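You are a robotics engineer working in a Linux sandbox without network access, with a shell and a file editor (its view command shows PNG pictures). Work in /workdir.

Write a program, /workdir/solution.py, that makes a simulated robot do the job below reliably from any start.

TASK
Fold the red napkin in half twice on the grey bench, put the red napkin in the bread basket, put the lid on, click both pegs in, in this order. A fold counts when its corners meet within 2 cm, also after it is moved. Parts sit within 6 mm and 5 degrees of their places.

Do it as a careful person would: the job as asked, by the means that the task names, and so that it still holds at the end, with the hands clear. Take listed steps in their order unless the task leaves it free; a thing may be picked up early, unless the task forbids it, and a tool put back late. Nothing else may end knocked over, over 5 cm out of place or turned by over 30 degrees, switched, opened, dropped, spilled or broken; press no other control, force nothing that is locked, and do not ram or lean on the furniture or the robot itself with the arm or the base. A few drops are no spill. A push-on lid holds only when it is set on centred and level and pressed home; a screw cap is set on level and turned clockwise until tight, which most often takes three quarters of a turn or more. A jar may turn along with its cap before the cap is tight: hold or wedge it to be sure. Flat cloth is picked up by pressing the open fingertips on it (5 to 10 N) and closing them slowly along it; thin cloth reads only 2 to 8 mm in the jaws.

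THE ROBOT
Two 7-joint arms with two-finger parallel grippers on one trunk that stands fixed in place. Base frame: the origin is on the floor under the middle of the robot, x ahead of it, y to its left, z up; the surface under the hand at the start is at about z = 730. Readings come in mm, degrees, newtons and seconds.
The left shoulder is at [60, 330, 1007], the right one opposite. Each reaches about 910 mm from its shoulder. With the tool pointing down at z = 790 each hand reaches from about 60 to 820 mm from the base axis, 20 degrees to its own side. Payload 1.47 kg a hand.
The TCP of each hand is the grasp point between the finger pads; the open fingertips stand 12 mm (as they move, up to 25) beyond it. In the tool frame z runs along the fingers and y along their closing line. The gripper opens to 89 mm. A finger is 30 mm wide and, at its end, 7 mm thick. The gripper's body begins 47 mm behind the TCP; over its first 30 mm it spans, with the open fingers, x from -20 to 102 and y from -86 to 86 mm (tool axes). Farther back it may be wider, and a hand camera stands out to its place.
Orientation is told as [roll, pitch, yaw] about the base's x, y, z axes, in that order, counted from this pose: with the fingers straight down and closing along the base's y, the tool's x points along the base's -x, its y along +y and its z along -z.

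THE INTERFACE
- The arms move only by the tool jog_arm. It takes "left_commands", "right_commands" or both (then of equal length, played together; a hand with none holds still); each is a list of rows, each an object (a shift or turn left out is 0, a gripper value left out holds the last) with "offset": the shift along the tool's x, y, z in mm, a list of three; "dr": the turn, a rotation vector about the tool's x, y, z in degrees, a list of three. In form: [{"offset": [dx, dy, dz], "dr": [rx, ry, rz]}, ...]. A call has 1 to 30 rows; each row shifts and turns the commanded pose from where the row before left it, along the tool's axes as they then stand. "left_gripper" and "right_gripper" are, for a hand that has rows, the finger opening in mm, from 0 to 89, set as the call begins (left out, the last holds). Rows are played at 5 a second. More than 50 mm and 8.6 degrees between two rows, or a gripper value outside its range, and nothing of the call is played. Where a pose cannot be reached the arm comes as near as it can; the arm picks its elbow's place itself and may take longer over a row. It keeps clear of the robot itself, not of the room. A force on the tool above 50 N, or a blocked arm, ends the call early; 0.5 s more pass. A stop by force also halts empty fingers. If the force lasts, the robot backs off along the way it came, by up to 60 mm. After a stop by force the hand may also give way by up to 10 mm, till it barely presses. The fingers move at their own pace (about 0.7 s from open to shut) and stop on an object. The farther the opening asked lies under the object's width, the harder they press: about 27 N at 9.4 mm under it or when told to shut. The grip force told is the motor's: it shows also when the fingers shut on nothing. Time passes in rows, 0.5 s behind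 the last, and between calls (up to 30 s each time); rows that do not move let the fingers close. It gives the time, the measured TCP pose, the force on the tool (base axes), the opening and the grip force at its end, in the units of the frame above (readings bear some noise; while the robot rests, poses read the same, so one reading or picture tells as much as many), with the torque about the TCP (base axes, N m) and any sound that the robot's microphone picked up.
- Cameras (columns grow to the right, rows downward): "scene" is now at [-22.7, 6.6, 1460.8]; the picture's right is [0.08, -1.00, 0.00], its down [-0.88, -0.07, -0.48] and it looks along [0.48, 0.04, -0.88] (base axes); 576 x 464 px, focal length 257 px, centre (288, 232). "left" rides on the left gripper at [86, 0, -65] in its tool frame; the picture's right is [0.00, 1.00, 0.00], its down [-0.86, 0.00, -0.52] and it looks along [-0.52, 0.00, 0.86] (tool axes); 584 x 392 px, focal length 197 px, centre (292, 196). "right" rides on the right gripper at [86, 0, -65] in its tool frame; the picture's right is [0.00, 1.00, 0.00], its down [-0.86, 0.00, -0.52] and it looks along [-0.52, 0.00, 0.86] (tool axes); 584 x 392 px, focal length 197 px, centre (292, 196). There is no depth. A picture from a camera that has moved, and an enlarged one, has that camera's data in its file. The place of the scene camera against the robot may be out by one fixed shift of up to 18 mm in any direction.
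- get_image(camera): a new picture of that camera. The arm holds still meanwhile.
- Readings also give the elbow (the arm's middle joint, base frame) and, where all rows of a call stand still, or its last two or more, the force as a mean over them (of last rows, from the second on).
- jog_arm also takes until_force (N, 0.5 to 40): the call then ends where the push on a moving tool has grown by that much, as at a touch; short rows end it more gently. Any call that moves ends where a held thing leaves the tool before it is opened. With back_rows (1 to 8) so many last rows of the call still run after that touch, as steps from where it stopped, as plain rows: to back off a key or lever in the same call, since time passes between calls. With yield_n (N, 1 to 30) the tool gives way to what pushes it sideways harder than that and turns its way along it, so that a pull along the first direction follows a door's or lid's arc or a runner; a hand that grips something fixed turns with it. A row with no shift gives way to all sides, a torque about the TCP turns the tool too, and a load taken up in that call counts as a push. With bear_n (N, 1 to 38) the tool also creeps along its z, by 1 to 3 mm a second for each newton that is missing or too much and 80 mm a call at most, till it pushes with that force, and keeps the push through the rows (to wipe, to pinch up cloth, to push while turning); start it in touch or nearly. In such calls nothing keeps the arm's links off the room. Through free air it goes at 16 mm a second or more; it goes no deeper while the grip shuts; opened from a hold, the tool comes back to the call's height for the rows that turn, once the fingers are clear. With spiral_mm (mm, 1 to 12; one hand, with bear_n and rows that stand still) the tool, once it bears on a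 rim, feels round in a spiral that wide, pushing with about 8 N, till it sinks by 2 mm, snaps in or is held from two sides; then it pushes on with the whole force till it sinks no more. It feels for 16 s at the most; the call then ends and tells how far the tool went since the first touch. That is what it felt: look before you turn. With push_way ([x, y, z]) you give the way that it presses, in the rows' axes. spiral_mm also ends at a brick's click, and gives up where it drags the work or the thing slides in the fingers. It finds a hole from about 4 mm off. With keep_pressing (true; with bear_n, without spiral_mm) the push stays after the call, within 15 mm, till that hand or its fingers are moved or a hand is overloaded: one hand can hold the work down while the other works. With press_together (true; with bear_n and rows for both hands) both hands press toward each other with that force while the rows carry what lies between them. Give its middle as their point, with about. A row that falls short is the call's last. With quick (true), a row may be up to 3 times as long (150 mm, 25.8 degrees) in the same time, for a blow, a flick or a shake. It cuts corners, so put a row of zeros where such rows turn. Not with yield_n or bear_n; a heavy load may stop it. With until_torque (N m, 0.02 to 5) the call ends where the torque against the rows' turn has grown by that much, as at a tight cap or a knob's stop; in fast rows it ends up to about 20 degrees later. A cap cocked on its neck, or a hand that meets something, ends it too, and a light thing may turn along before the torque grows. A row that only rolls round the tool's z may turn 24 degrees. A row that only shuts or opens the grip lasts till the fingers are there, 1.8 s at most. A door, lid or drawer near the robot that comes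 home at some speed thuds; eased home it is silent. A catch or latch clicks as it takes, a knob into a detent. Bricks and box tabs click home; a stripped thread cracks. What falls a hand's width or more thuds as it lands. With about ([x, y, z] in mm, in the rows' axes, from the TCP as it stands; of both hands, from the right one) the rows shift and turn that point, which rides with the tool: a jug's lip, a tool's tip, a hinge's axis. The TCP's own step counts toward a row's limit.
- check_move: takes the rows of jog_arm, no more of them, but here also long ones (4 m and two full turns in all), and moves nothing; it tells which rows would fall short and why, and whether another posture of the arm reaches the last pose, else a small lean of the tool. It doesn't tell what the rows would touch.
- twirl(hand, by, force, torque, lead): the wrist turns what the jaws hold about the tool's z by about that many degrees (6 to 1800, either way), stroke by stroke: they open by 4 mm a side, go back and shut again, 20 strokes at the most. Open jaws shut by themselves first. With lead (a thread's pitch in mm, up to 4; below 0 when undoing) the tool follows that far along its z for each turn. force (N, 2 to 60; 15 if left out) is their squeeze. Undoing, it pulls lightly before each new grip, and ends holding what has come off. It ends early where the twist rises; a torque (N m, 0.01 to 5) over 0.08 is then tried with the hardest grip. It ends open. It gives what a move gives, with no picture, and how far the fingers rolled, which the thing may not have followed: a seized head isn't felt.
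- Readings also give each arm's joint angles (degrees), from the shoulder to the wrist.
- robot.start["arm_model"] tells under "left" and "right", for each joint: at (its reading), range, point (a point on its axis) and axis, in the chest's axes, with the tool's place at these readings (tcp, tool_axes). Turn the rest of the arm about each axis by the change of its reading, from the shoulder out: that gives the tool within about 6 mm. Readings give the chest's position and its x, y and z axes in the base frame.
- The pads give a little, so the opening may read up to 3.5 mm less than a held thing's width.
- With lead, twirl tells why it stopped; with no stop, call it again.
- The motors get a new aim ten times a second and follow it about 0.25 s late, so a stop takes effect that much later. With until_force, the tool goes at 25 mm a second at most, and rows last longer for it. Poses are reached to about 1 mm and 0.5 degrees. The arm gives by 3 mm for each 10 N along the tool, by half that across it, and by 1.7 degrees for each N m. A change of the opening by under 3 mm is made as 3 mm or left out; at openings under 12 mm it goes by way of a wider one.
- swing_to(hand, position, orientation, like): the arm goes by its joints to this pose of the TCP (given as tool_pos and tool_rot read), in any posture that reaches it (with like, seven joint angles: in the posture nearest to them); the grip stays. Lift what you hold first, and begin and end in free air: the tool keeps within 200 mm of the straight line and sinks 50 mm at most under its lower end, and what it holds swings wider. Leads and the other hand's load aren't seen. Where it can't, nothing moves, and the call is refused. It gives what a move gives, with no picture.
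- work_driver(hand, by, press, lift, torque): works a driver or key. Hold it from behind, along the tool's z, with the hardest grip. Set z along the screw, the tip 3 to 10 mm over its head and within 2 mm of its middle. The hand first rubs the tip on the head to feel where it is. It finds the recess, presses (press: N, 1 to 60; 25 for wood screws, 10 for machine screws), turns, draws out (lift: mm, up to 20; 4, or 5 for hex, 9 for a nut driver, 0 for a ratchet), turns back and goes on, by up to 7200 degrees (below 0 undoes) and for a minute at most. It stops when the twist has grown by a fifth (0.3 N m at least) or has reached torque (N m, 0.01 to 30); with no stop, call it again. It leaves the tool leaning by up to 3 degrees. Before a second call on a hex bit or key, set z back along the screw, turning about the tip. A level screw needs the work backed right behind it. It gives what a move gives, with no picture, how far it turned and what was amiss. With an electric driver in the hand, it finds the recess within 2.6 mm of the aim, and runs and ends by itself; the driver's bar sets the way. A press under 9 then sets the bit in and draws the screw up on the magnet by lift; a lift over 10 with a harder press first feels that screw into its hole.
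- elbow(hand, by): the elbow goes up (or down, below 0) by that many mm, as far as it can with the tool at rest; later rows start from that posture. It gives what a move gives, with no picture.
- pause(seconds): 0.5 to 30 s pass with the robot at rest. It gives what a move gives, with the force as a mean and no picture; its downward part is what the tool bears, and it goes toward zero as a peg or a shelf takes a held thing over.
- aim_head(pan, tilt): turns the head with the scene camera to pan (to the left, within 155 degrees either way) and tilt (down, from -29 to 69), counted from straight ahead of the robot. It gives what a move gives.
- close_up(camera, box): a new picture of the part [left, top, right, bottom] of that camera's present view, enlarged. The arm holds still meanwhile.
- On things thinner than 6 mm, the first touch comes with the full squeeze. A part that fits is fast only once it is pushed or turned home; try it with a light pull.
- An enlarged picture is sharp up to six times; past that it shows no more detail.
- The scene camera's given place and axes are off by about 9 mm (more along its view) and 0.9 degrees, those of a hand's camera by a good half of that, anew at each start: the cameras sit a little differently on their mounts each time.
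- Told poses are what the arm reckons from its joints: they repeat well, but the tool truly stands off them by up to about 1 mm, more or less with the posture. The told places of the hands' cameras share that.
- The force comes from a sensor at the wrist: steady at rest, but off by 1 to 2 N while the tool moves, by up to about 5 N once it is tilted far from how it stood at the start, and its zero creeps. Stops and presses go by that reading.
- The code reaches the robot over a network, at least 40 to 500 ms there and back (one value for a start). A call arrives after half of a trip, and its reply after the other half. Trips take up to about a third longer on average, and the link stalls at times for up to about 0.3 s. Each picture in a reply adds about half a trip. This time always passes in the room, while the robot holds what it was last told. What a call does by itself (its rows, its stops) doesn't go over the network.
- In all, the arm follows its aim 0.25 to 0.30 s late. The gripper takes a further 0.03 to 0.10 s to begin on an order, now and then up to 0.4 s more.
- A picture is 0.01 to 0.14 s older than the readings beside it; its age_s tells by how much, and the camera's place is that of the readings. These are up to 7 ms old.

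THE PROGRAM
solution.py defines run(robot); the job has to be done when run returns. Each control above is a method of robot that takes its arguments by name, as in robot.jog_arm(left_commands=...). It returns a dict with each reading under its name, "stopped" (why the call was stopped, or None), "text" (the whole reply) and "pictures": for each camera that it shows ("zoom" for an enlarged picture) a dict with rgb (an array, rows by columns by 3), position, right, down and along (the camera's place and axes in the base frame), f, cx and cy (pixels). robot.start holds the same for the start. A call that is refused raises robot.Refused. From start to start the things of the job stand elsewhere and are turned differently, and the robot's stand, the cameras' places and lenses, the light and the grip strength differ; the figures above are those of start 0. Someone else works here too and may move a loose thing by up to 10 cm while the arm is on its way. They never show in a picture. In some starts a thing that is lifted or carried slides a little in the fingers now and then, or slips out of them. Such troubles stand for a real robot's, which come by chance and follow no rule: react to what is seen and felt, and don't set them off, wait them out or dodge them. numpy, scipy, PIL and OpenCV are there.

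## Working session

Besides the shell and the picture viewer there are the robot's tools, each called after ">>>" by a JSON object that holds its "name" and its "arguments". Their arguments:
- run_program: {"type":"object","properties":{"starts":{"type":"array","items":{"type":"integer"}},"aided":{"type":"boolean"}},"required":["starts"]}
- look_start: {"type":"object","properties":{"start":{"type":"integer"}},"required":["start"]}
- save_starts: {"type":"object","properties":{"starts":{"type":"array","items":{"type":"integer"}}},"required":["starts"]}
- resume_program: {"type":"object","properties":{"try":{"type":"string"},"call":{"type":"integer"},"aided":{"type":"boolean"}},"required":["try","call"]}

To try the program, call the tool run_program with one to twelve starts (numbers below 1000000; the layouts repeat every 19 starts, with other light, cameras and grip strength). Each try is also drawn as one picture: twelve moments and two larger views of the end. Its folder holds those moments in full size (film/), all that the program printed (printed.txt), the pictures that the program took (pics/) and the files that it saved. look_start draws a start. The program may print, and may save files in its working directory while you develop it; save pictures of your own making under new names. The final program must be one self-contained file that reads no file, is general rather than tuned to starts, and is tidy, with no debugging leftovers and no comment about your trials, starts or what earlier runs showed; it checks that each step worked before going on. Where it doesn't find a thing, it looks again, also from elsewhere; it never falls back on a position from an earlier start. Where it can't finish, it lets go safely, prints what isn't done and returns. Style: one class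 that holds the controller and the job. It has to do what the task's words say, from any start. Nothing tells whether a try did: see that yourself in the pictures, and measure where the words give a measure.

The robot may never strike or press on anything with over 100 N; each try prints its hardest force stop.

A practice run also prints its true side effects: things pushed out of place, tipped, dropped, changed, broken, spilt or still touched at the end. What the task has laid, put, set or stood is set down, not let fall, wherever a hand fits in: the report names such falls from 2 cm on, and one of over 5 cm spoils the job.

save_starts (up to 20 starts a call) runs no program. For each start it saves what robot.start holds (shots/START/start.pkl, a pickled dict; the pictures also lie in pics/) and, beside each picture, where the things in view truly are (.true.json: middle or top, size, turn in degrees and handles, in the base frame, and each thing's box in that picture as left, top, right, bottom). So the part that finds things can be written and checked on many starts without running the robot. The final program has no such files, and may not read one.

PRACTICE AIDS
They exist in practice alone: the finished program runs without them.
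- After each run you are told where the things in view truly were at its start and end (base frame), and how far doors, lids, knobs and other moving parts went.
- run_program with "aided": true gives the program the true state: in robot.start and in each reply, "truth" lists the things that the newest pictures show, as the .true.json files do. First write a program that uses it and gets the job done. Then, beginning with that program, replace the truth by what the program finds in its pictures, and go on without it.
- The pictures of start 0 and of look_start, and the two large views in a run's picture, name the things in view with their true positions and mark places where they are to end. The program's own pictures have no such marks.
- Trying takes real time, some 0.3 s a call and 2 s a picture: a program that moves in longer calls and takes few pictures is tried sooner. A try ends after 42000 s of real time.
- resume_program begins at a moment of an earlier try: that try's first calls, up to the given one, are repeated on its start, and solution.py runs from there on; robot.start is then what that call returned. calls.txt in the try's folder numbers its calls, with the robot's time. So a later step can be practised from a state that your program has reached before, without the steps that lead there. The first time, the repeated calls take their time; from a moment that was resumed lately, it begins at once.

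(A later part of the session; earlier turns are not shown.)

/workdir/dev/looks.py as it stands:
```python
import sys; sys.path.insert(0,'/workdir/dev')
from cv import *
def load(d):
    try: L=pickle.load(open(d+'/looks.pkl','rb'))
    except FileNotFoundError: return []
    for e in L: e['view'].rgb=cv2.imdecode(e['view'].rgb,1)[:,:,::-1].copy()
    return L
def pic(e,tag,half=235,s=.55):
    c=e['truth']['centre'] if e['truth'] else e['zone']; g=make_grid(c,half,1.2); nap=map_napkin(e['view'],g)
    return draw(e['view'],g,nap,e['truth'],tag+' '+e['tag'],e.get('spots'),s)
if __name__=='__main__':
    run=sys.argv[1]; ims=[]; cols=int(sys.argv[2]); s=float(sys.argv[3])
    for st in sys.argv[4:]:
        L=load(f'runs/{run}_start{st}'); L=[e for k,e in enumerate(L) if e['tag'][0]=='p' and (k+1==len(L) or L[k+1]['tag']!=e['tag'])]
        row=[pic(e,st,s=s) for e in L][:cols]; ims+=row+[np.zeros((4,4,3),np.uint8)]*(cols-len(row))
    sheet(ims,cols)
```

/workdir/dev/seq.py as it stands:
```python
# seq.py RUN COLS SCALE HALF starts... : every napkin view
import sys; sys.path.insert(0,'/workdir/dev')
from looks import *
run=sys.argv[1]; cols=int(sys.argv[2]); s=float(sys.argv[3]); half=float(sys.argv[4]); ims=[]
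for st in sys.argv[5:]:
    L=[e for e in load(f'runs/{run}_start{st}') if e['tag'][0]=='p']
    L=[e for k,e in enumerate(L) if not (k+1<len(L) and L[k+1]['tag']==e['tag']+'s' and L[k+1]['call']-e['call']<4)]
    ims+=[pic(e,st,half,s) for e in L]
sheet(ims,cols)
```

```bash
cd /workdir; cat src/e_rigid.py; cat res.sh lg.sh; ls dev
```

```text
    # ------------------------------------------------------------ the lid

    def let_go(self, hand, opening, rise=60.):
        """Open a little and rise."""
        self.hold([hand], 1, grip=opening)
        pose = self.pose(hand)
        self.go({hand: [shifted(pose, -25 * pose.axes[:, 2]), self.hover(hand, pose, rise, opening)]}, step=25.)

    def take_knob(self, hand, pose, opening):
        """Come down on the lid's knob and close on it. Gives the pose at which it was taken."""
        self.go({hand: shifted(pose, UP * 22)}, grip=opening)
        if self.move({hand: pose}, step=6., until_force=8):
            raise RuntimeError('the fingers landed on the knob')
        self.hold([hand], 1, grip=0)
        if not 12 < self.opening(hand) < 36:
            raise RuntimeError('the knob was missed')
        self.taken[hand] = self.pose(hand)
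        return self.pose(hand)

    def carry_lid(self, hand, centre, yaw=None, level=0.):
        """Take the lid by its knob and set it down at centre, with its holes along yaw, so high over the bench."""
        lid = self.lid
        yaw = lid.yaw if yaw is None else yaw
        options = [(wrist_yaw(hand, lid.centre, lid.yaw + 90 + a), wrist_yaw(hand, centre, yaw + 90 + b))
                   for a in (0, 180) for b in (0, 180)]
        (pick_yaw, _), (put_yaw, _) = min(options, key=lambda o: max(o[0][1], o[1][1], 110) + .3 * abs(o[0][0] - o[1][0]))
        pick = self.aim(hand, at(lid.centre, KNOB_GRIP), pick_yaw, 50)
        self.travel({hand: shifted(pick, UP * 75)}, grip=50, settle=1)
        view = self.picture(hand)
        pair = find_hole_pair(view, lid.centre, TAB_TOP, LID_HOLE)
        seen = pair.centre if pair else find_knob(view, lid.centre, 40)
        if seen is None or norm(at(seen) - lid.centre) > 10:
            raise RuntimeError('the lid is no longer where it was')
        held = self.take_knob(hand, shifted(pick, (pair or lid).centre - lid.centre), 50)
        put = make_pose(at(centre, held.tip[2] - BENCH_Z + level), put_yaw, spin(UP * (put_yaw - pick_yaw)) @ held.lean)
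        self.make_room(hand, centre)
        self.go({hand: shifted(held, UP * 75)}, step=20.)
        self.go({hand: make_pose(at(centre, KNOB_GRIP + 75), put.yaw, put.lean)}, step=30.)
        if self.opening(hand) < 12:
            raise RuntimeError('the lid slipped out')
        self.travel({hand: shifted(put, UP * 26)}, height=put.tip[2] + 26 - BENCH_Z)
        for force in (4, 6, 8):
            self.move({hand: shifted(put, -UP * 5)}, step=4., until_force=force)
            if self.pose(hand).tip[2] < put.tip[2] + 7 or not level:
                break
        else:
            raise RuntimeError('the lid does not sink onto the basket')
        lid.centre, lid.yaw, lid.level = at(centre), yaw, level + TAB_TOP
        self.let_go(hand, 50)

    def lid_spot(self):
        """A place for the lid that both hands reach."""
        near = (self.basket.centre[:2] + vec(0, 330) + vec(self.wall - 380, 0)) / 2
        for room in (175, 160, 145):
            spot = self.free_spot(HANDS, room, lambda xy: np.linalg.norm(xy - near, axis=1), [self.lid], 140, 180)
            if spot is not None:
                return spot
        raise RuntimeError('there is no room to set the lid down')

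    def measure_lid(self, hand):
        """Measure the lid. One that lies askew on something is set down flat instead."""
        if self.locate(hand, self.lid):
            return
        views = [self.look(hand, at(self.lid.centre + vec(x, 0, 0), 50), 260, 330) for x in (-110, 20)]
        knobs = [find_knob(view, self.lid.centre, 170) for view in views]
        if any(knob is None for knob in knobs):
            raise RuntimeError("the lid's knob is not seen")
        knob, spot = meeting_point(views, knobs), self.lid_spot()
        pick = self.aim(hand, knob + UP * (KNOB_GRIP - KNOB_MIDDLE), bearing(outward(hand, knob)) + 180, 64)
        self.travel({hand: shifted(pick, UP * 50)}, grip=64)
        held = self.take_knob(hand, pick, 64)
        self.taken[hand] = make_pose(at(spot, KNOB_GRIP), held.yaw, held.lean)
        self.make_room(hand, spot)
        raise RuntimeError('the lid lies askew')

    # ------------------------------------------------------------ the pegs

    def examine(self, hand, peg):
        """Look at a peg from close above. Gives the peg as it lies now."""
        centre = peg.centre
        for _ in range(3):
            found = self.note_pegs(self.look(hand, centre, 60, 200, pitch=0., grip=40), make_grid(centre, 60, .5))
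            if found and min(norm(peg.centre - centre) for peg in found) < 30:
                return min(found, key=lambda peg: norm(peg.centre - centre))
            found = found or self.note_pegs(self.look(hand, centre, 190, 380), make_grid(centre, 190, 1.2))
            if not found:
                break
            centre = min((peg.centre for peg in found), key=lambda place: norm(place - centre))
        raise RuntimeError('a peg is no longer where it was')

    def peg_grips(self, hand, peg, by_pin=False):
        """Ways to take a lying peg as (cost, pose, opening), best first: across its head, or else by its ends."""
        kinds = [(offset, askew, 38 + abs(askew) / 4, abs(offset + 11) + abs(askew) / 2)
                 for offset in (-19, -11, -3, 3) for askew in (0, -12, 12)]
        kinds += [(0, 90 + askew, 58, 25 + abs(askew)) for askew in (0, -6, 6)]
        kinds = [(offset, turn + flip, opening, cost) for offset, turn, opening, cost in kinds for flip in (0, 180)]
        grips = []
        for offset, turn, opening, cost in [(PIN_GRIP, 180, 26, 0)] if by_pin else kinds:
            yaw = bearing(peg.way) + turn
            tip = at(peg.centre + offset * peg.way, 5)
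            pitch = self.aim(hand, tip, yaw, opening, uneven=7.).lean @ heading(yaw)
            pose = self.aim(hand, tip + .18 * pitch * heading(yaw), yaw, opening, uneven=7.)
            sink = min(fingertips(pose, width)[:, 2].min() for width in (opening, opening - 14)) - BENCH_Z - 1.5
            pose = shifted(pose, -UP * sink)
            cost += self.strain(hand, pose, opening, [peg]) + .03 * wrist_yaw(hand, pose.tip, yaw)[1]
            grips.append((cost + by_pin * 2 * norm(pose.lean), pose, opening))
        return sorted(grips, key=lambda grip: grip[0])

    def take_peg(self, hand, peg, pose, opening):
        """Close a hand on a lying peg. Gives the pose at which it was taken."""
        self.make_room(hand, pose.tip)
        self.travel({hand: shifted(pose, -pose.axes[:, 2] * 28)}, grip=opening, height=80.)
        if self.move({hand: pose}, step=6., until_force=8) and self.pose(hand).tip[2] > pose.tip[2] + 4:
            raise RuntimeError('the fingers landed on something beside the peg')
        self.hold([hand], 1, grip=40 if opening > 50 else 0)
        if not self.holding(hand):
            raise RuntimeError('the peg was missed')
        self.pegs = [other for other in self.pegs if other is not peg]
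        self.taken[hand] = self.pose(hand)
        return self.pose(hand)

    def move_peg(self, hand, peg, spot):
        """Bring a peg to spot, its pin away from the robot; one that lies by the wall is only drawn off it."""
        _, pose, opening = self.peg_grips(hand, peg)[0]
        held = self.take_peg(hand, peg, pose, opening)
        if opening > 50:
            spot, rotation = peg.centre - vec(85, 0, 0), np.eye(3)
            self.go({hand: shifted(held, vec(-85, 0, 1.5))}, step=12.)
        else:
            middle = bearing(outward(hand, spot)) + 180
            turns = [wrap(way - bearing(peg.way)) + lap for way in (0, 45, -45, 90) for lap in (-360, 0, 360)]
            turn = next((turn for turn in turns if abs(held.yaw + turn - middle) < 140), middle - held.yaw)
            rotation = spin(UP * turn)
            put = make_pose(at(spot, PEG_RADIUS) + rotation @ (held.tip - peg.centre), held.yaw + turn, rotation @ held.lean)
            self.make_room(hand, spot)
            self.travel({hand: shifted(put, UP * 10)}, height=self.headroom(held.tip, spot))
            if not self.holding(hand):
                raise RuntimeError('the peg slipped out')
            self.move({hand: shifted(put, -UP * 1.5)}, step=4., until_force=3)
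        self.let_go(hand, opening)
        self.pegs.append(SimpleNamespace(centre=at(spot, PEG_RADIUS), way=rotation @ peg.way, whole=True))
        return self.pegs[-1]

    def lay_peg(self, hand, peg):
        """Lay down a peg that stands on its head."""
        way = unit(at((self.wall - BENCH_DEPTH / 2, 0)) - at(peg.centre))
        pose = self.aim(hand, at(peg.centre, 8), bearing(way), 44)
        held = self.take_peg(hand, peg, pose, 44)
        tilted = make_pose(at(peg.centre + 40 * way, 22), held.yaw, -way * 45)
        self.go({hand: [shifted(held, UP * 25), shifted(tilted, UP * 12)]}, step=20.)
        self.move({hand: shifted(tilted, -UP * 12)}, step=4., until_force=3)
        self.let_go(hand, 44)

    def headroom(self, start, end):
        """How high fingertips have to pass between two places."""
        points = np.linspace(start, end, 30)
        return 105. if min(weave_distance(points, thing).min() for thing in (self.lid, self.basket)) < 70 else 38.

    def fetch_peg(self):
        """Take a loose peg by its pin with the left hand."""
        if not self.pegs:
            raise RuntimeError('no loose peg is seen')
        peg = min(self.pegs, key=lambda peg: self.peg_grips('left', peg, by_pin=True)[0][0])
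        for _ in range(5):
            hand = 'left' if peg.centre[1] > -100 else 'right'
            peg = self.examine(hand, peg)
            if not peg.whole:
                self.lay_peg(hand, peg)
                continue
            cost, pose, opening = self.peg_grips('left', peg, by_pin=True)[0]
            if hand == 'left' and cost < 12:
                return self.take_peg(hand, peg, pose, opening)
            near = (peg.centre[:2] + 2 * vec(self.wall - 320, 130)) / 3
            spot = self.free_spot({hand, 'left'}, 70, lambda xy: np.linalg.norm(xy - near, axis=1), [peg], edge=130, back=200)
            peg = self.move_peg(hand, peg, spot)
        raise RuntimeError('the peg does not lie so that its pin can be taken')

    def hand_over(self, insert, seat):
        """Pass the peg, held by its pin, to the right hand, so that it hangs upright at the pose insert."""
        head_way = unit((0, -1, 1))
        place = vec(min(self.wall - 300, 540), max(self.basket.centre[1] + 380, 40), BENCH_Z + 75)
        give = make_pose(place, 270, (0, -45, 0))
        top = place - give.axes[:, 2] * (PEG_RADIUS - 1.5) + head_way * (PIN_GRIP + PEG_LENGTH / 2)
        frame = tool_axes(180, (0, 45, 0)) @ tool_axes(insert.yaw).T
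        take = make_pose(top + frame @ (insert.tip - seat), *yaw_and_lean(frame @ insert.axes))
        take.yaw = wrist_yaw('right', take.tip, take.yaw)[0]
        self.travel({'left': give, 'right': shifted(take, head_way * 60)}, grip={'left': 0, 'right': 40}, height=75.)
        if not self.holding('left'):
            raise RuntimeError('the peg slipped out')
        self.go({'left': give, 'right': shifted(take, head_way * 22)}, settle=1)
        if self.move({'right': take}, step=6., until_force=6):
            raise RuntimeError('the right hand met the peg end on')
        self.hold(['right'], 1, grip=0)
        if not 14 < self.opening('right') < 25:
            raise RuntimeError('the right hand missed the peg')
        self.taken['right'] = self.peg_home = make_pose(at(place + vec(0, -60, 0), 24), take.yaw, take.lean)
        self.peg_ready = True
        self.hold(['left'], 1, grip=40)
        self.go({'left': shifted(give, -give.axes[:, 2] * 60)}, step=20., settle=1)

    def hole_pose(self, hole, outside, height, opening):
        """The right hand's pose so far outside and over the top of a seated peg, closing along the lid's rim."""
        out = unit(at(hole) - self.basket.centre)
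        poses = [self.aim('right', at(hole, PEG_TOP + height) + outside * out, bearing(way), opening) for way in (out, -out)]
        return min(poses, key=lambda pose: self.strain('right', pose, opening, [self.basket, self.lid]))

    def stand_peg(self, index):
        """Stand a peg in one of the holes, through the lid's tab."""
        hole, sightings = self.seats[index], []
        if not self.holding('right'):
            self.fetch_peg()
            self.hand_over(self.hole_pose(hole, 3, -HEAD_GRIP, 40), at(hole, PEG_TOP))
        middle = bearing(outward('right', hole)) + 180
        for yaw in sorted((middle - 90, middle + 90), key=lambda yaw: abs(yaw - self.pose('right').yaw)):
            sightings += find_holes(self.look('right', hole, 35, 200, yaw, 0.), hole, BLOCK_TOP, BASKET_HOLE, 25)[:1]
        if len(sightings) < 2 or norm(sightings[0][1] - sightings[1][1]) > 8:
            raise RuntimeError('the hole for the peg is not seen')
        self.seats[index] = (sightings[0][1] + sightings[1][1]) / 2
        insert = self.hole_pose(self.seats[index], 3, -HEAD_GRIP, 40)
        self.travel({'right': shifted(insert, UP * 30)}, height=110., settle=1)
        if not self.holding('right'):
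            raise RuntimeError('the peg slipped out')
        self.peg_ready = self.snapped = False
        self.move({'right': shifted(insert, UP * 2)}, step=4., until_force=10)
        if self.pose('right').tip[2] - insert.tip[2] > 11:
            self.hold(['right'], 3, bear_n=10, spiral_mm=4)
        pose = self.pose('right')
        if pose.tip[2] - insert.tip[2] > 11:
            self.go({'right': shifted(pose, UP * 30)}, step=15.)
            raise RuntimeError('the peg does not enter its hole')
        self.seats[index] += (pose.tip - insert.tip) * vec(1, 1, 0)
        self.let_go('right', 40, 38.)

    def press_peg(self, index):
        """Press a standing peg with closed fingers. Gives by how much it is higher than a seated one in the end.

        A slow push would tip the basket, so the pushes are short, each a little deeper than the last.
        """
        pose = self.hole_pose(self.seats[index], 0, 0, 0)
        inward, seated, proud = -outward('right', pose.tip), skimming(pose, 0, 0).tip[2], np.inf
        self.hold(['right'], 1, grip=0)
        self.travel({'right': skimming(pose, 0, 18)}, height=PEG_TOP + 28, settle=1)
        for depth in (14, 21, 25, 29, 33, 37, 37, 0):
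            touched = self.move({'right': shifted(pose, -UP * 4)}, step=3., until_force=2)
            top = self.pose('right')
            proud = top.tip[2] - seated if touched else np.inf
            if not (touched and depth) or proud < (4 if self.snapped else 1.5):
                break
            self.move({'right': shifted(top, 2 * inward - 2.5 * UP)}, settle=1)
            top = self.pose('right')
            self.move({'right': [shifted(top, depth * (BEND * inward - UP)), shifted(top, 2.5 * UP - 2 * inward),
                                 shifted(top, 12 * UP - 2 * inward)]}, limit=True)
        self.go({'right': self.hover('right', pose, 50, 0)})
        return proud

    def pull_peg(self, index):
        """Try a standing peg with a light pull. Gives whether it is fast; a loose one comes out and stays in the hand."""
        pose = self.hole_pose(self.seats[index], 3, 3 - HEAD_GRIP, 50)
        self.travel({'right': shifted(pose, UP * 32)}, grip=50, height=PEG_TOP + 20, settle=3)
        idle = self.force('right')[2]
        self.move({'right': pose}, step=5., until_force=6)
        self.hold(['right'], 1, grip=0)
        held = self.pose('right')
        self.move({'right': shifted(held, UP * 22)}, step=6., settle=3)
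        if self.force('right')[2] > idle - .9:
            self.taken['right'] = self.peg_home
            return False
        self.move({'right': held}, step=6., settle=1)
        self.let_go('right', 50, 38.)
        return True

    def peg_stands(self, index):
        """Whether a peg's head shows over one of the holes."""
        top = at(self.seats[index], PEG_TOP + 4)
        grid = make_grid(top, 40, .7)
        head = colours(*top_view(self.look('right', top, 50, 200, pitch=0.), grid, PEG_TOP + 4)).peg
        return head[np.linalg.norm(grid.xy - top[:2], axis=-1) < 12].mean() > .35
#!/bin/bash
# res.sh RUN : one line a start
for d in runs/$1*; do echo -n "${d##*start}: "; grep "RES\|Error" $d/log.txt | grep -v "holds\|RES op\|cleared\|zone\|log(\|hanging\|RES half\|RES quarter\|RES stowed\|RES f[123]\|RES curl" | sed 's/RES //; s/call [0-9]* t [0-9]* sides.*open//; s/ top \([0-9]*\).0//; s/stopped in //; s/PRINT Trying again: /!/; s/=== //; s/call [0-9]* t [0-9]*//' | cut -c1-50 | tr -s ' ' | uniq | tr '\n' '|'; echo; done
#!/bin/bash
# compact log: lg.sh DIR [from-pattern]
grep -v "^#[0-9]* [0-9.]* r[0-9.]* [a-z_/]* \(clos\|get_\)" $1/log.txt | sed 's/ J\[.*//; s/; the commanded pose.*//; s/stopped in row/row/; s/the force on the tool changed by as much as was asked/touch/; s/ r[0-9]*\.[0-9] / /; s/main\///; s/jog_ //; s/l\[ *-\?0\. *-\?0\.\] //' | tr -s ' ' | awk '/^ /{printf "%s", $0; next}{printf "\n%s", $0}' | cut -c1-${2:-230}
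base.py
cal.py
cal2.py
cop.py
corn.py
curls.py
cv.py
dat.py
debug.py
e1.py
e10.py
e11.py
e12.py
e13.py
e14.py
e15.py
e16.py
e17.py
e18.py
e19.py
e2.py
e20.py
e3.py
e4.py
e5.py
e6.py
e7.py
e8.py
e9.py
ed.py
f2.py
film.py
joints.py
k1.py
k2.py
k3.py
k4.py
k5.py
kb.py
layers.py
lib.py
looks.py
m1.py
m2.py
m3.py
m4.py
m5.py
m6.py
mb.py
mc.py
mock.py
mounts.pkl
off.py
p1.py
pre.py
queue.json
r1.py
r2.py
r3.py
r4.py
r5.py
rect.py
s1.py
seq.py
sheet.py
sill.py
t1.py
t10.py
t11.py
t12.py
t13.py
t14.py
t2.py
t20.py
t21.py
t22.py
t23.py
t3.py
t30.py
t31.py
t32.py
t33.py
t34.py
t35.py
t36.py
t37.py
t38.py
t39.py
t4.py
t40.py
t5.py
t6.py
t7.py
t8.py
t9.py
tags.py
tips2.py
tips3.py
tips4.py
tipsheet.py
v.py
variant
x1.py
x2.py
y1.py
y2.py
z1.py
z2.py
z3.py
zoomc.py
```

```bash
cd /workdir; ./res.sh 129; python3 dev/seq.py 129 5 .72 245 82 88
```

```text
80: p0s 0.3|p1 0.41|p1s 0.41|p2 0.87|p2s 0.24|TOP|p3 0.46|p4 0.4|TOP|p5 0.57|p6 0.82|
81: p0s 0.32|p1 0.8|p1s 0.85|p2 0.97|p2s 1.0|curl c3 true 2 seen 0|curl c1 true 1 seen 4|half true 7 seen 7|middle 0.52|middle -1.7 true -1.9|drawn T 27 0 B 21 1 u [123, 130, 120, 131]|ridge 2.7 3.2|shut T 34 -3 B 28 0 u [128, 131, 125, 131]|quarter true 10 seen 10|scoop 4.3 err 11|moved 11|moved 15|stowed true 16 seen 5|part True min 34|!the lid does not sink onto the basket|part True min 40|!something slipped out of a hand|part True min 51|!something slipped out of a hand|!the peg does not enter its hole|part True min 67|PRINT The job is done.|
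82: p0s 0.27|p1 0.38|p2 0.79|p2s 0.94|curl c2 true 1 seen 0|EAR|p3 0.92|p3s 1.0|curl c3 true 1 seen -1|curl c1 true 23 seen 24|FLIP|p4 0.9|p4s 0.9|p5 0.99|p5s 0.99|curl c1 true 1 seen 5|EAR|p6 0.97|p6s 0.97|curl c1 true 1 seen 9|FLIP|
83: p0s 0.31|p1 0.54|p2 0.97|curl c3 true 1 seen -1|curl c1 true 10 seen 9|half true 5 seen 5|middle 0.51|middle -2.4 true -5.2|drawn T 26 -1 B 26 0 u [130, 127, 125, 131]|ridge 2.8 3.2|shut T 30 -1 B 30 0 u [131, 128, 127, 132]|quarter true 15 seen 7|scoop 3.2 err 15|moved 13|moved 8|stowed true 6 seen 6|part True min 32|part True min 34|part True min 39|part True min 43|PRINT The job is done.|
84: p0s 0.3|p1 0.87|p1s 0.87|p2 0.87|p2s 0.88|p3 0.95|p3s 0.95|curl c0 true 9 seen 9|FLIP|p4 0.9|p4s 0.9|p5 0.99|p5s 0.99|curl c2 true 13 seen 14|FLIP|p6 0.91|p6s 0.91|p7 0.95|p7s 0.95|curl c0 true 1 seen 10|FLIP|
85: p0s 0.28|p1 0.63|p1s 0.8|p2 0.98|curl c1 true 1 seen -3|curl c3 true 1 seen 5|half true 6 seen 6|middle 0.52|middle 1.7 true -0.6|drawn T 18 -2 B 17 -6 u [120, 124, 117, 125]|ridge 4.0 2.9|shut T 34 0 B 35 -2 u [126, 134, 122, 134]|quarter true 13 seen 15|scoop 3.1 err 13|moved 13|stowed true 17 seen 8|part True min 34|!something slipped out of a hand|!the basket's holes are not seen|!the fingers landed on the knob|!the lid lies askew|!a hand does not get to its place|part True min 46|!something slipped out of a hand|part True min 51|!something slipped out of a hand|!the peg was missed|!something slipped out of a hand|part True min 59|PRINT The job is done.|
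86: p0s 0.28|!the peg was missed|p0s 0.28|p1 0.64|p1s 0.73|p2 0.96|p2s 0.98|curl c1 true 3 seen 1|curl c3 true 1 seen 2|half true 5 seen 9|middle 0.52|middle 2.9 true 3.4|drawn T 22 0 B 21 0 u [129, 129, 128, 125]|ridge 4.0 2.7|shut T 32 0 B 33 1 u [132, 133, 132, 129]|quarter true 13 seen 7|scoop 4.0 err 12|moved 13|moved 9|stowed true 9 seen 9|part True min 39|!the lid does not sink onto the basket|part True min 46|part True min 49|part True min 55|PRINT The job is done.|
87: p0s 0.22|p1 0.43|p2 0.49|TOP|p3 0.51|TOP|p4 0.62|p4s 0.72|p5 0.98|p5s 1.0|curl c1 true 1 seen 2|curl c3 true 1 seen 1|half true 5 seen 15|middle 0.51|middle 6.4 true 2.7|drawn T 25 -3 B 20 -2 u [127, 129, 125, 132]|ridge 3.2 2.9|shut T 36 0 B 30 0 u [129, 136, 128, 138]|quarter true 11 seen 6|scoop 3.2 err 11|moved 12|moved 17|
88: p0s 0.25|p1 0.45|p2 0.32|TOP|p3 0.69|p3s 0.77|p4 0.76|p4s 0.93|p5 0.96|p5s 0.98|p6 0.96|p6s 0.98|curl c3 true 1 seen 1|EAR|!the napkin was not caught|
89: p0s 0.3|p1 0.68|p1s 0.87|p2 0.98|curl c3 true 1 seen 0|curl c1 true 1 seen 6|half true 8 seen 5|middle 0.51|middle -4.2 true -0.5|drawn T 25 1 B 22 3 u [129, 134, 125, 132]|ridge 3.5 3.5|shut T 29 0 B 27 1 u [133, 134, 128, 132]|quarter true 15 seen 7|scoop 3.5 err 15|moved 14|moved 10|stowed true 10 seen 7|part True min 36|!the lid does not sink onto the basket|!something slipped out of a hand|part True min 44|part True min 48|part True min 51|PRINT The job is done.|
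90: p0s 0.3|p1 0.73|p1s 0.84|p2 0.99|curl c3 true 4 seen 2|curl c1 true 2 seen -1|half true 5 seen 5|middle 0.52|middle -0.2 true 1.1|drawn T 16 2 B 12 0 u [118, 129, 120, 128]|ridge 4.0 2.9|shut T 32 1 B 31 0 u [128, 134, 128, 134]|quarter true 10 seen 8|scoop 3.2 err 9|moved 9|stowed true 9 seen 4|part True min 35|part True min 37|!the peg was missed|!the peg does not enter its hole|part True min 47|part True min 52|PRINT The job is done.|
91: p0s 0.29|!the peg was missed|p0s 0.29|p1 0.6|p1s 0.72|!something slipped out of a hand|p2s 0.23|TOP|p3 0.53|p3s 0.3|!the napkin was not caught|p4s 0.28|TOP|
```

```bash
cd /workdir; cat dev/mb.py dev/mc.py dev/m6.py dev/debug.py
```

```text
T0 = time.time()
def print(*a): log('RES PRINT', *a); builtins.print(*a)
class Enough(Exception): pass
JOB = None
def true_err(folds):
    t = truth(JOB, 'red napkin')
    if not t: return -1
    D = spatial.distance.squareform(spatial.distance.pdist(np.array(t[0]['own_corners'])))
    return np.sort(D, 1)[:, 1].max() if folds == 1 else D.max()
_fold_miss = fold_miss
def fold_miss(napkin, way, folds):
    m = _fold_miss(napkin, way, folds); kind = 'stowed' if getattr(JOB, '_in', 0) else ('half', 'quarter')[folds - 1]
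    keep(JOB, kind, basket=JOB.basket, way=way); mark(JOB, kind + str(JOB.robot.n))
    log('RES ===', kind, 'true', int(true_err(folds)), 'seen', round(min(m, 99))); return m
_stowed = Job.stowed_miss
def _sm(job):
    job._in = 1
    try: return _stowed(job)
    finally: job._in = 0
Job.stowed_miss = _sm
_curl = Job.curl
def _cu(job, nap, out):
    t = truth(job, 'red napkin'); mark(job, 'flat%d' % job.robot.n); h = _curl(job, nap, out); keep(job, 'curl', out=out)
    if t:
        Q = np.array(t[0]['own_corners']); k = int(np.argmax(Q @ out)); log('RES === curl', 'c%d' % k, 'true', int(Q[k, 2] - 730), 'seen', round(h))
    return h
Job.curl = _cu
_view_napkin = Job.view_napkin
def _vn(job):
    if time.time() - T0 > (LIMIT + 10 * (job.folds > 0)) * 60: raise Enough()
    nap = _view_napkin(job); keep(job, 'p%d' % job.passes + {'spread': '', None: 's'}[job.last] if not job.folds else 'f%d' % job.folds); return nap
Job.view_napkin = _vn
_spread = Job.spread
def _sp(job, nap, *a, **k):
    if k.get('top_only') or 'flip' in k: log('RES', 'TOP' if k.get('top_only') else 'FLIP' if k['flip'] else 'EAR')
    return _spread(job, nap, *a, **k)
Job.spread = _sp
_hanging = Job.hanging
def _hg(job):
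    where(job, 'hanging'); _hanging(job)
Job.hanging = _hg
_move = Job.move
def _mv(job, *a, **k):
    import sys
    name = sys._getframe(1).f_code.co_name; r = _move(job, *a, **k)
    if name == 'scoop' and k == {'settle': 1}:
        tips(job, 'scoop'); log('RES === scoop', job.opening('right'), 'err', int(spatial.distance.pdist(own(job)).max()))
    return r
Job.move = _mv
_go = Job.go
def _pl(job, *a, **k):
    import sys
    name = sys._getframe(1).f_code.co_name; r = _go(job, *a, **k)
    if name == 'put_napkin':
        Q = own(job); log('RES === moved', int(spatial.distance.pdist(Q).max()) if Q is not None else -1)
        rgb = job.robot.last['pictures']['scene']['rgb']; cv2.imwrite('moved_%d.png' % job.robot.n, np.asarray(rgb)[:, :, ::-1])
    return r
Job.go = _pl
_work = Job.work
def _wk(job, *a):
    ok = _work(job, *a); mark(job, 'part%d' % job.robot.n); log('RES part', ok, 'min', round((time.time() - T0) / 60))
    if ONLY_NAPKIN: raise Enough()
    return ok
Job.work = _wk

def slack(job, tag, origin, way):
    Q = own(job) - origin; u, v = Q @ way, Q @ across(way)
    pick = lambda limp, side: next((k for k in range(4) if k % 2 == limp and v[k] * side > 0), 0)
    T, B = (pick(0, 1), pick(1, -1)), (pick(1, 1), pick(0, -1))
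    log('RES ===', tag, 'T', int(340 - v[T[0]] + v[T[1]]), int((v[T[0]] + v[T[1]]) / 2), 'B', int(340 - v[B[0]] + v[B[1]]), int((v[B[0]] + v[B[1]]) / 2),
        'top', truth(job, 'red napkin')[0]['top_z'] - 730, 'u', u[list(T + B)].astype(int).tolist())
_hold = Job.hold
def _hd(job, hands, *a, **k):
    import sys
    f = sys._getframe(1)
    if f.f_code.co_name != 'fold_again': return _hold(job, hands, *a, **k)
    fold, way = f.f_locals['fold'] + f.f_locals['middle'], f.f_locals['way']
    slack(job, 'drawn', fold, way); tips(job, 'open', ['left'])
    r = _hold(job, hands, *a, **k)
    tips(job, 'ridge', ['left']); log('RES === ridge', job.opening('right'), job.opening('left')); slack(job, 'shut', fold, way)
    return r
Job.hold = _hd
_off = Job.off_middle
def _om(job, place, way):
    o = _off(job, place, way); keep(job, 'middle', way=way, tip=place); Q = own(job)
    log('RES === middle %.1f' % o, 'true %.1f' % ((Q - place) @ across(way)).mean()); return o
Job.off_middle = _om
LIMIT, ONLY_NAPKIN = 42, False
def main(job):
    global JOB
    JOB = job; job.run()


import os, builtins, time, pickle, traceback, glob
_log = open('log.txt', 'a', buffering=1)
np.set_printoptions(suppress=True, linewidth=200, precision=1)
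def log(*a): builtins.print(*a, file=_log)
class Proxy:
    def __init__(s, robot): s.r = robot; s.start = robot.start; s.Refused = robot.Refused; s.n = 0; s.t = 0; s.truth = robot.start.get('truth'); s.job = None
    def __getattr__(s, name):
        f = getattr(s.r, name)
        def call(**kw):
            import sys
            fr = sys._getframe(1); names = []
            while fr and len(names) < 7:
                if fr.f_code.co_name not in ('_hd', '_pl', '_mv', '_pt', 'p', '_sm', '_cu', '_sp', 'jog', 'move', 'go', 'run', 'attempt', '_pic', '_ch', '_pi', '_vn', '_hg', '_wk', 'work', 'both', 'main', '<module>', '<dictcomp>', '<listcomp>', '<lambda>') and fr.f_code.co_filename.endswith('solution.py'): names.append(fr.f_code.co_name)
                fr = fr.f_back
            t = time.time(); o = f(**kw); s.n += 1; s.t = o.get('time_s', s.t)
            if o.get('truth'): s.truth = o['truth']
            txt = f"#{s.n} {s.t:.1f} r{time.time()-t:.1f} {'/'.join(names[::-1][-4:])} {name[:4]} " + ' '.join(f'{k}={v if not isinstance(v, list) or "commands" not in k else len(v)}'.replace('_commands', '').replace('_gripper', 'G') for k, v in kw.items())
            for h in HANDS:
                if h + '_commands' in kw or kw.get('hand') == h:
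                    R = Rotation.from_euler('xyz', o[h + '_tool_rot'], degrees=True).as_matrix() @ TOOL_DOWN; y, l = yaw_and_lean(R)
                    txt += f"\n      {h[0]} {np.array(o[h+'_tool_pos'])+TIP*R[:,2]} y{y:.0f} l{l[:2].round()} F{o[h+'_ft_force']}{o[h+'_torque'] if 'bear_n' in kw else ''} o{o[h+'_opening']}/{o[h+'_finger_force']:.0f} J{np.round(o[h+'_joint angles']).astype(int).tolist()}"
            if name not in ('close_up', 'get_image'):
                for l in o['text'].split('\n'):
                    if l and not l.startswith(('time_s', 'left_', 'right_', 'chest', 'head', 'left joints allow', 'right joints allow')): txt += '\n      > ' + l[:260]
            else:
                s.last = o
            log(txt)
            return o
        return call
def mark(job, tag):
    d = {k: v for k, v in vars(job).items() if k not in ('robot', 'state', '_view')}
    pickle.dump(d, open(f'state_{tag}.pkl', 'wb')); log('MARK', tag, 'call', job.robot.n, 't', job.robot.t)
def restore(job, path):
    vars(job).update(pickle.load(open(path, 'rb')))
    if 'left_tool_pos' not in job.state: job.state.update(job.robot.pause(seconds=.5))
def start_no(): return int(os.getcwd().split('start')[-1].split('_')[0])
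def truth(job, name):
    return [t for t in job.robot.truth or [] if t['name'] == name and 'centre' in t]
def run(robot):
    job = Job(Proxy(robot))
    try: main(job)
    except Exception as e:
        log(traceback.format_exc()); builtins.print('ERR', str(e)[:80])

_looks = []
def keep(job, tag, view=None, **more):
    """save the newest picture with truth"""
    view = view or job._view; t = [t for t in job.robot.truth or [] if t['name'] == 'red napkin']; t = t[0] if t else None
    v = SimpleNamespace(**vars(view)); v.rgb = cv2.imencode('.png', view.rgb[:, :, ::-1])[1]
    _looks.append(dict(tag=tag, view=v, truth=t, call=job.robot.n, t=job.robot.t, zone=job.zone, **more)); pickle.dump(_looks, open('looks.pkl', 'wb'))
    if t:
        Q = np.array(t['own_corners']); d = lambda a, b: int(norm(Q[a] - Q[b]))
        log('RES', tag, 'call', job.robot.n, 't', round(job.robot.t), 'sides', d(0, 1), d(1, 2), d(2, 3), d(3, 0), 'diag', d(0, 2), d(1, 3), 'open', t['lies_open'], 'top', t['top_z'] - 730)
    else: log('RES', tag, 'call', job.robot.n, 't', round(job.robot.t))
_picture = Job.picture
def _pic(job, *a, **k):
    job._view = _picture(job, *a, **k); return job._view
Job.picture = _pic
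_choose = Job.choose_holds
def _ch(job, *a):
    g, way = _choose(job, *a)
    if g is None: log('RES NO HOLDS'); return g, way
    poses = g.poses; log('RES holds', g.askew, way, [(p.tip[:2].round(), round(p.yaw), p.lean[:2].round()) for p in poses.values()])
    if _looks: _looks[-1]['spots'] = list(poses.values()); pickle.dump(_looks, open('looks.pkl', 'wb'))
    return g, way
Job.choose_holds = _ch

def own(job):
    job.robot.get_image(camera='scene'); t = truth(job, 'red napkin')
    return np.array(t[0]['own_corners']) if t else None
def where(job, tag):
    Q = own(job)
    if Q is not None:
        t = truth(job, 'red napkin')[0]
        log('RES', tag, (Q - [0, 0, 730]).astype(int).tolist(), 'max', int(spatial.distance.pdist(Q).max()), 'open', t['lies_open'], 'top', t['top_z'] - 730, 'op', job.opening('left'), job.opening('right'))
    return Q

_pinch = Job.pinch
def _pi(job, poses, *a):
    try: _pinch(job, poses, *a)
    finally:
        log('RES op', [job.opening(h) for h in poses])
        if getattr(job, 'verbose', 0): where(job, 'pinched'); tips(job, 'pinched', list(poses))
Job.pinch = _pi

_tips = []
def tips(job, tag, hands=('right',)):
    for h in hands:
        L = job.lens[h]; (u, v), f = L.centre, L.f
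        rgb = job.robot.close_up(camera=h, box=[int(u - .5 * f), int(v - .1 * f), int(u + .5 * f), int(v + .57 * f)])['pictures']['zoom']['rgb']
        im = np.ascontiguousarray(np.asarray(rgb)[:, :, ::-1]); cv2.putText(im, f'{tag} {h[0]} {job.opening(h)}', (4, 22), 0, .8, (0, 255, 255), 2)
        _tips.append(im); cv2.imwrite('tip_%02d.png' % len(_tips), im)
```

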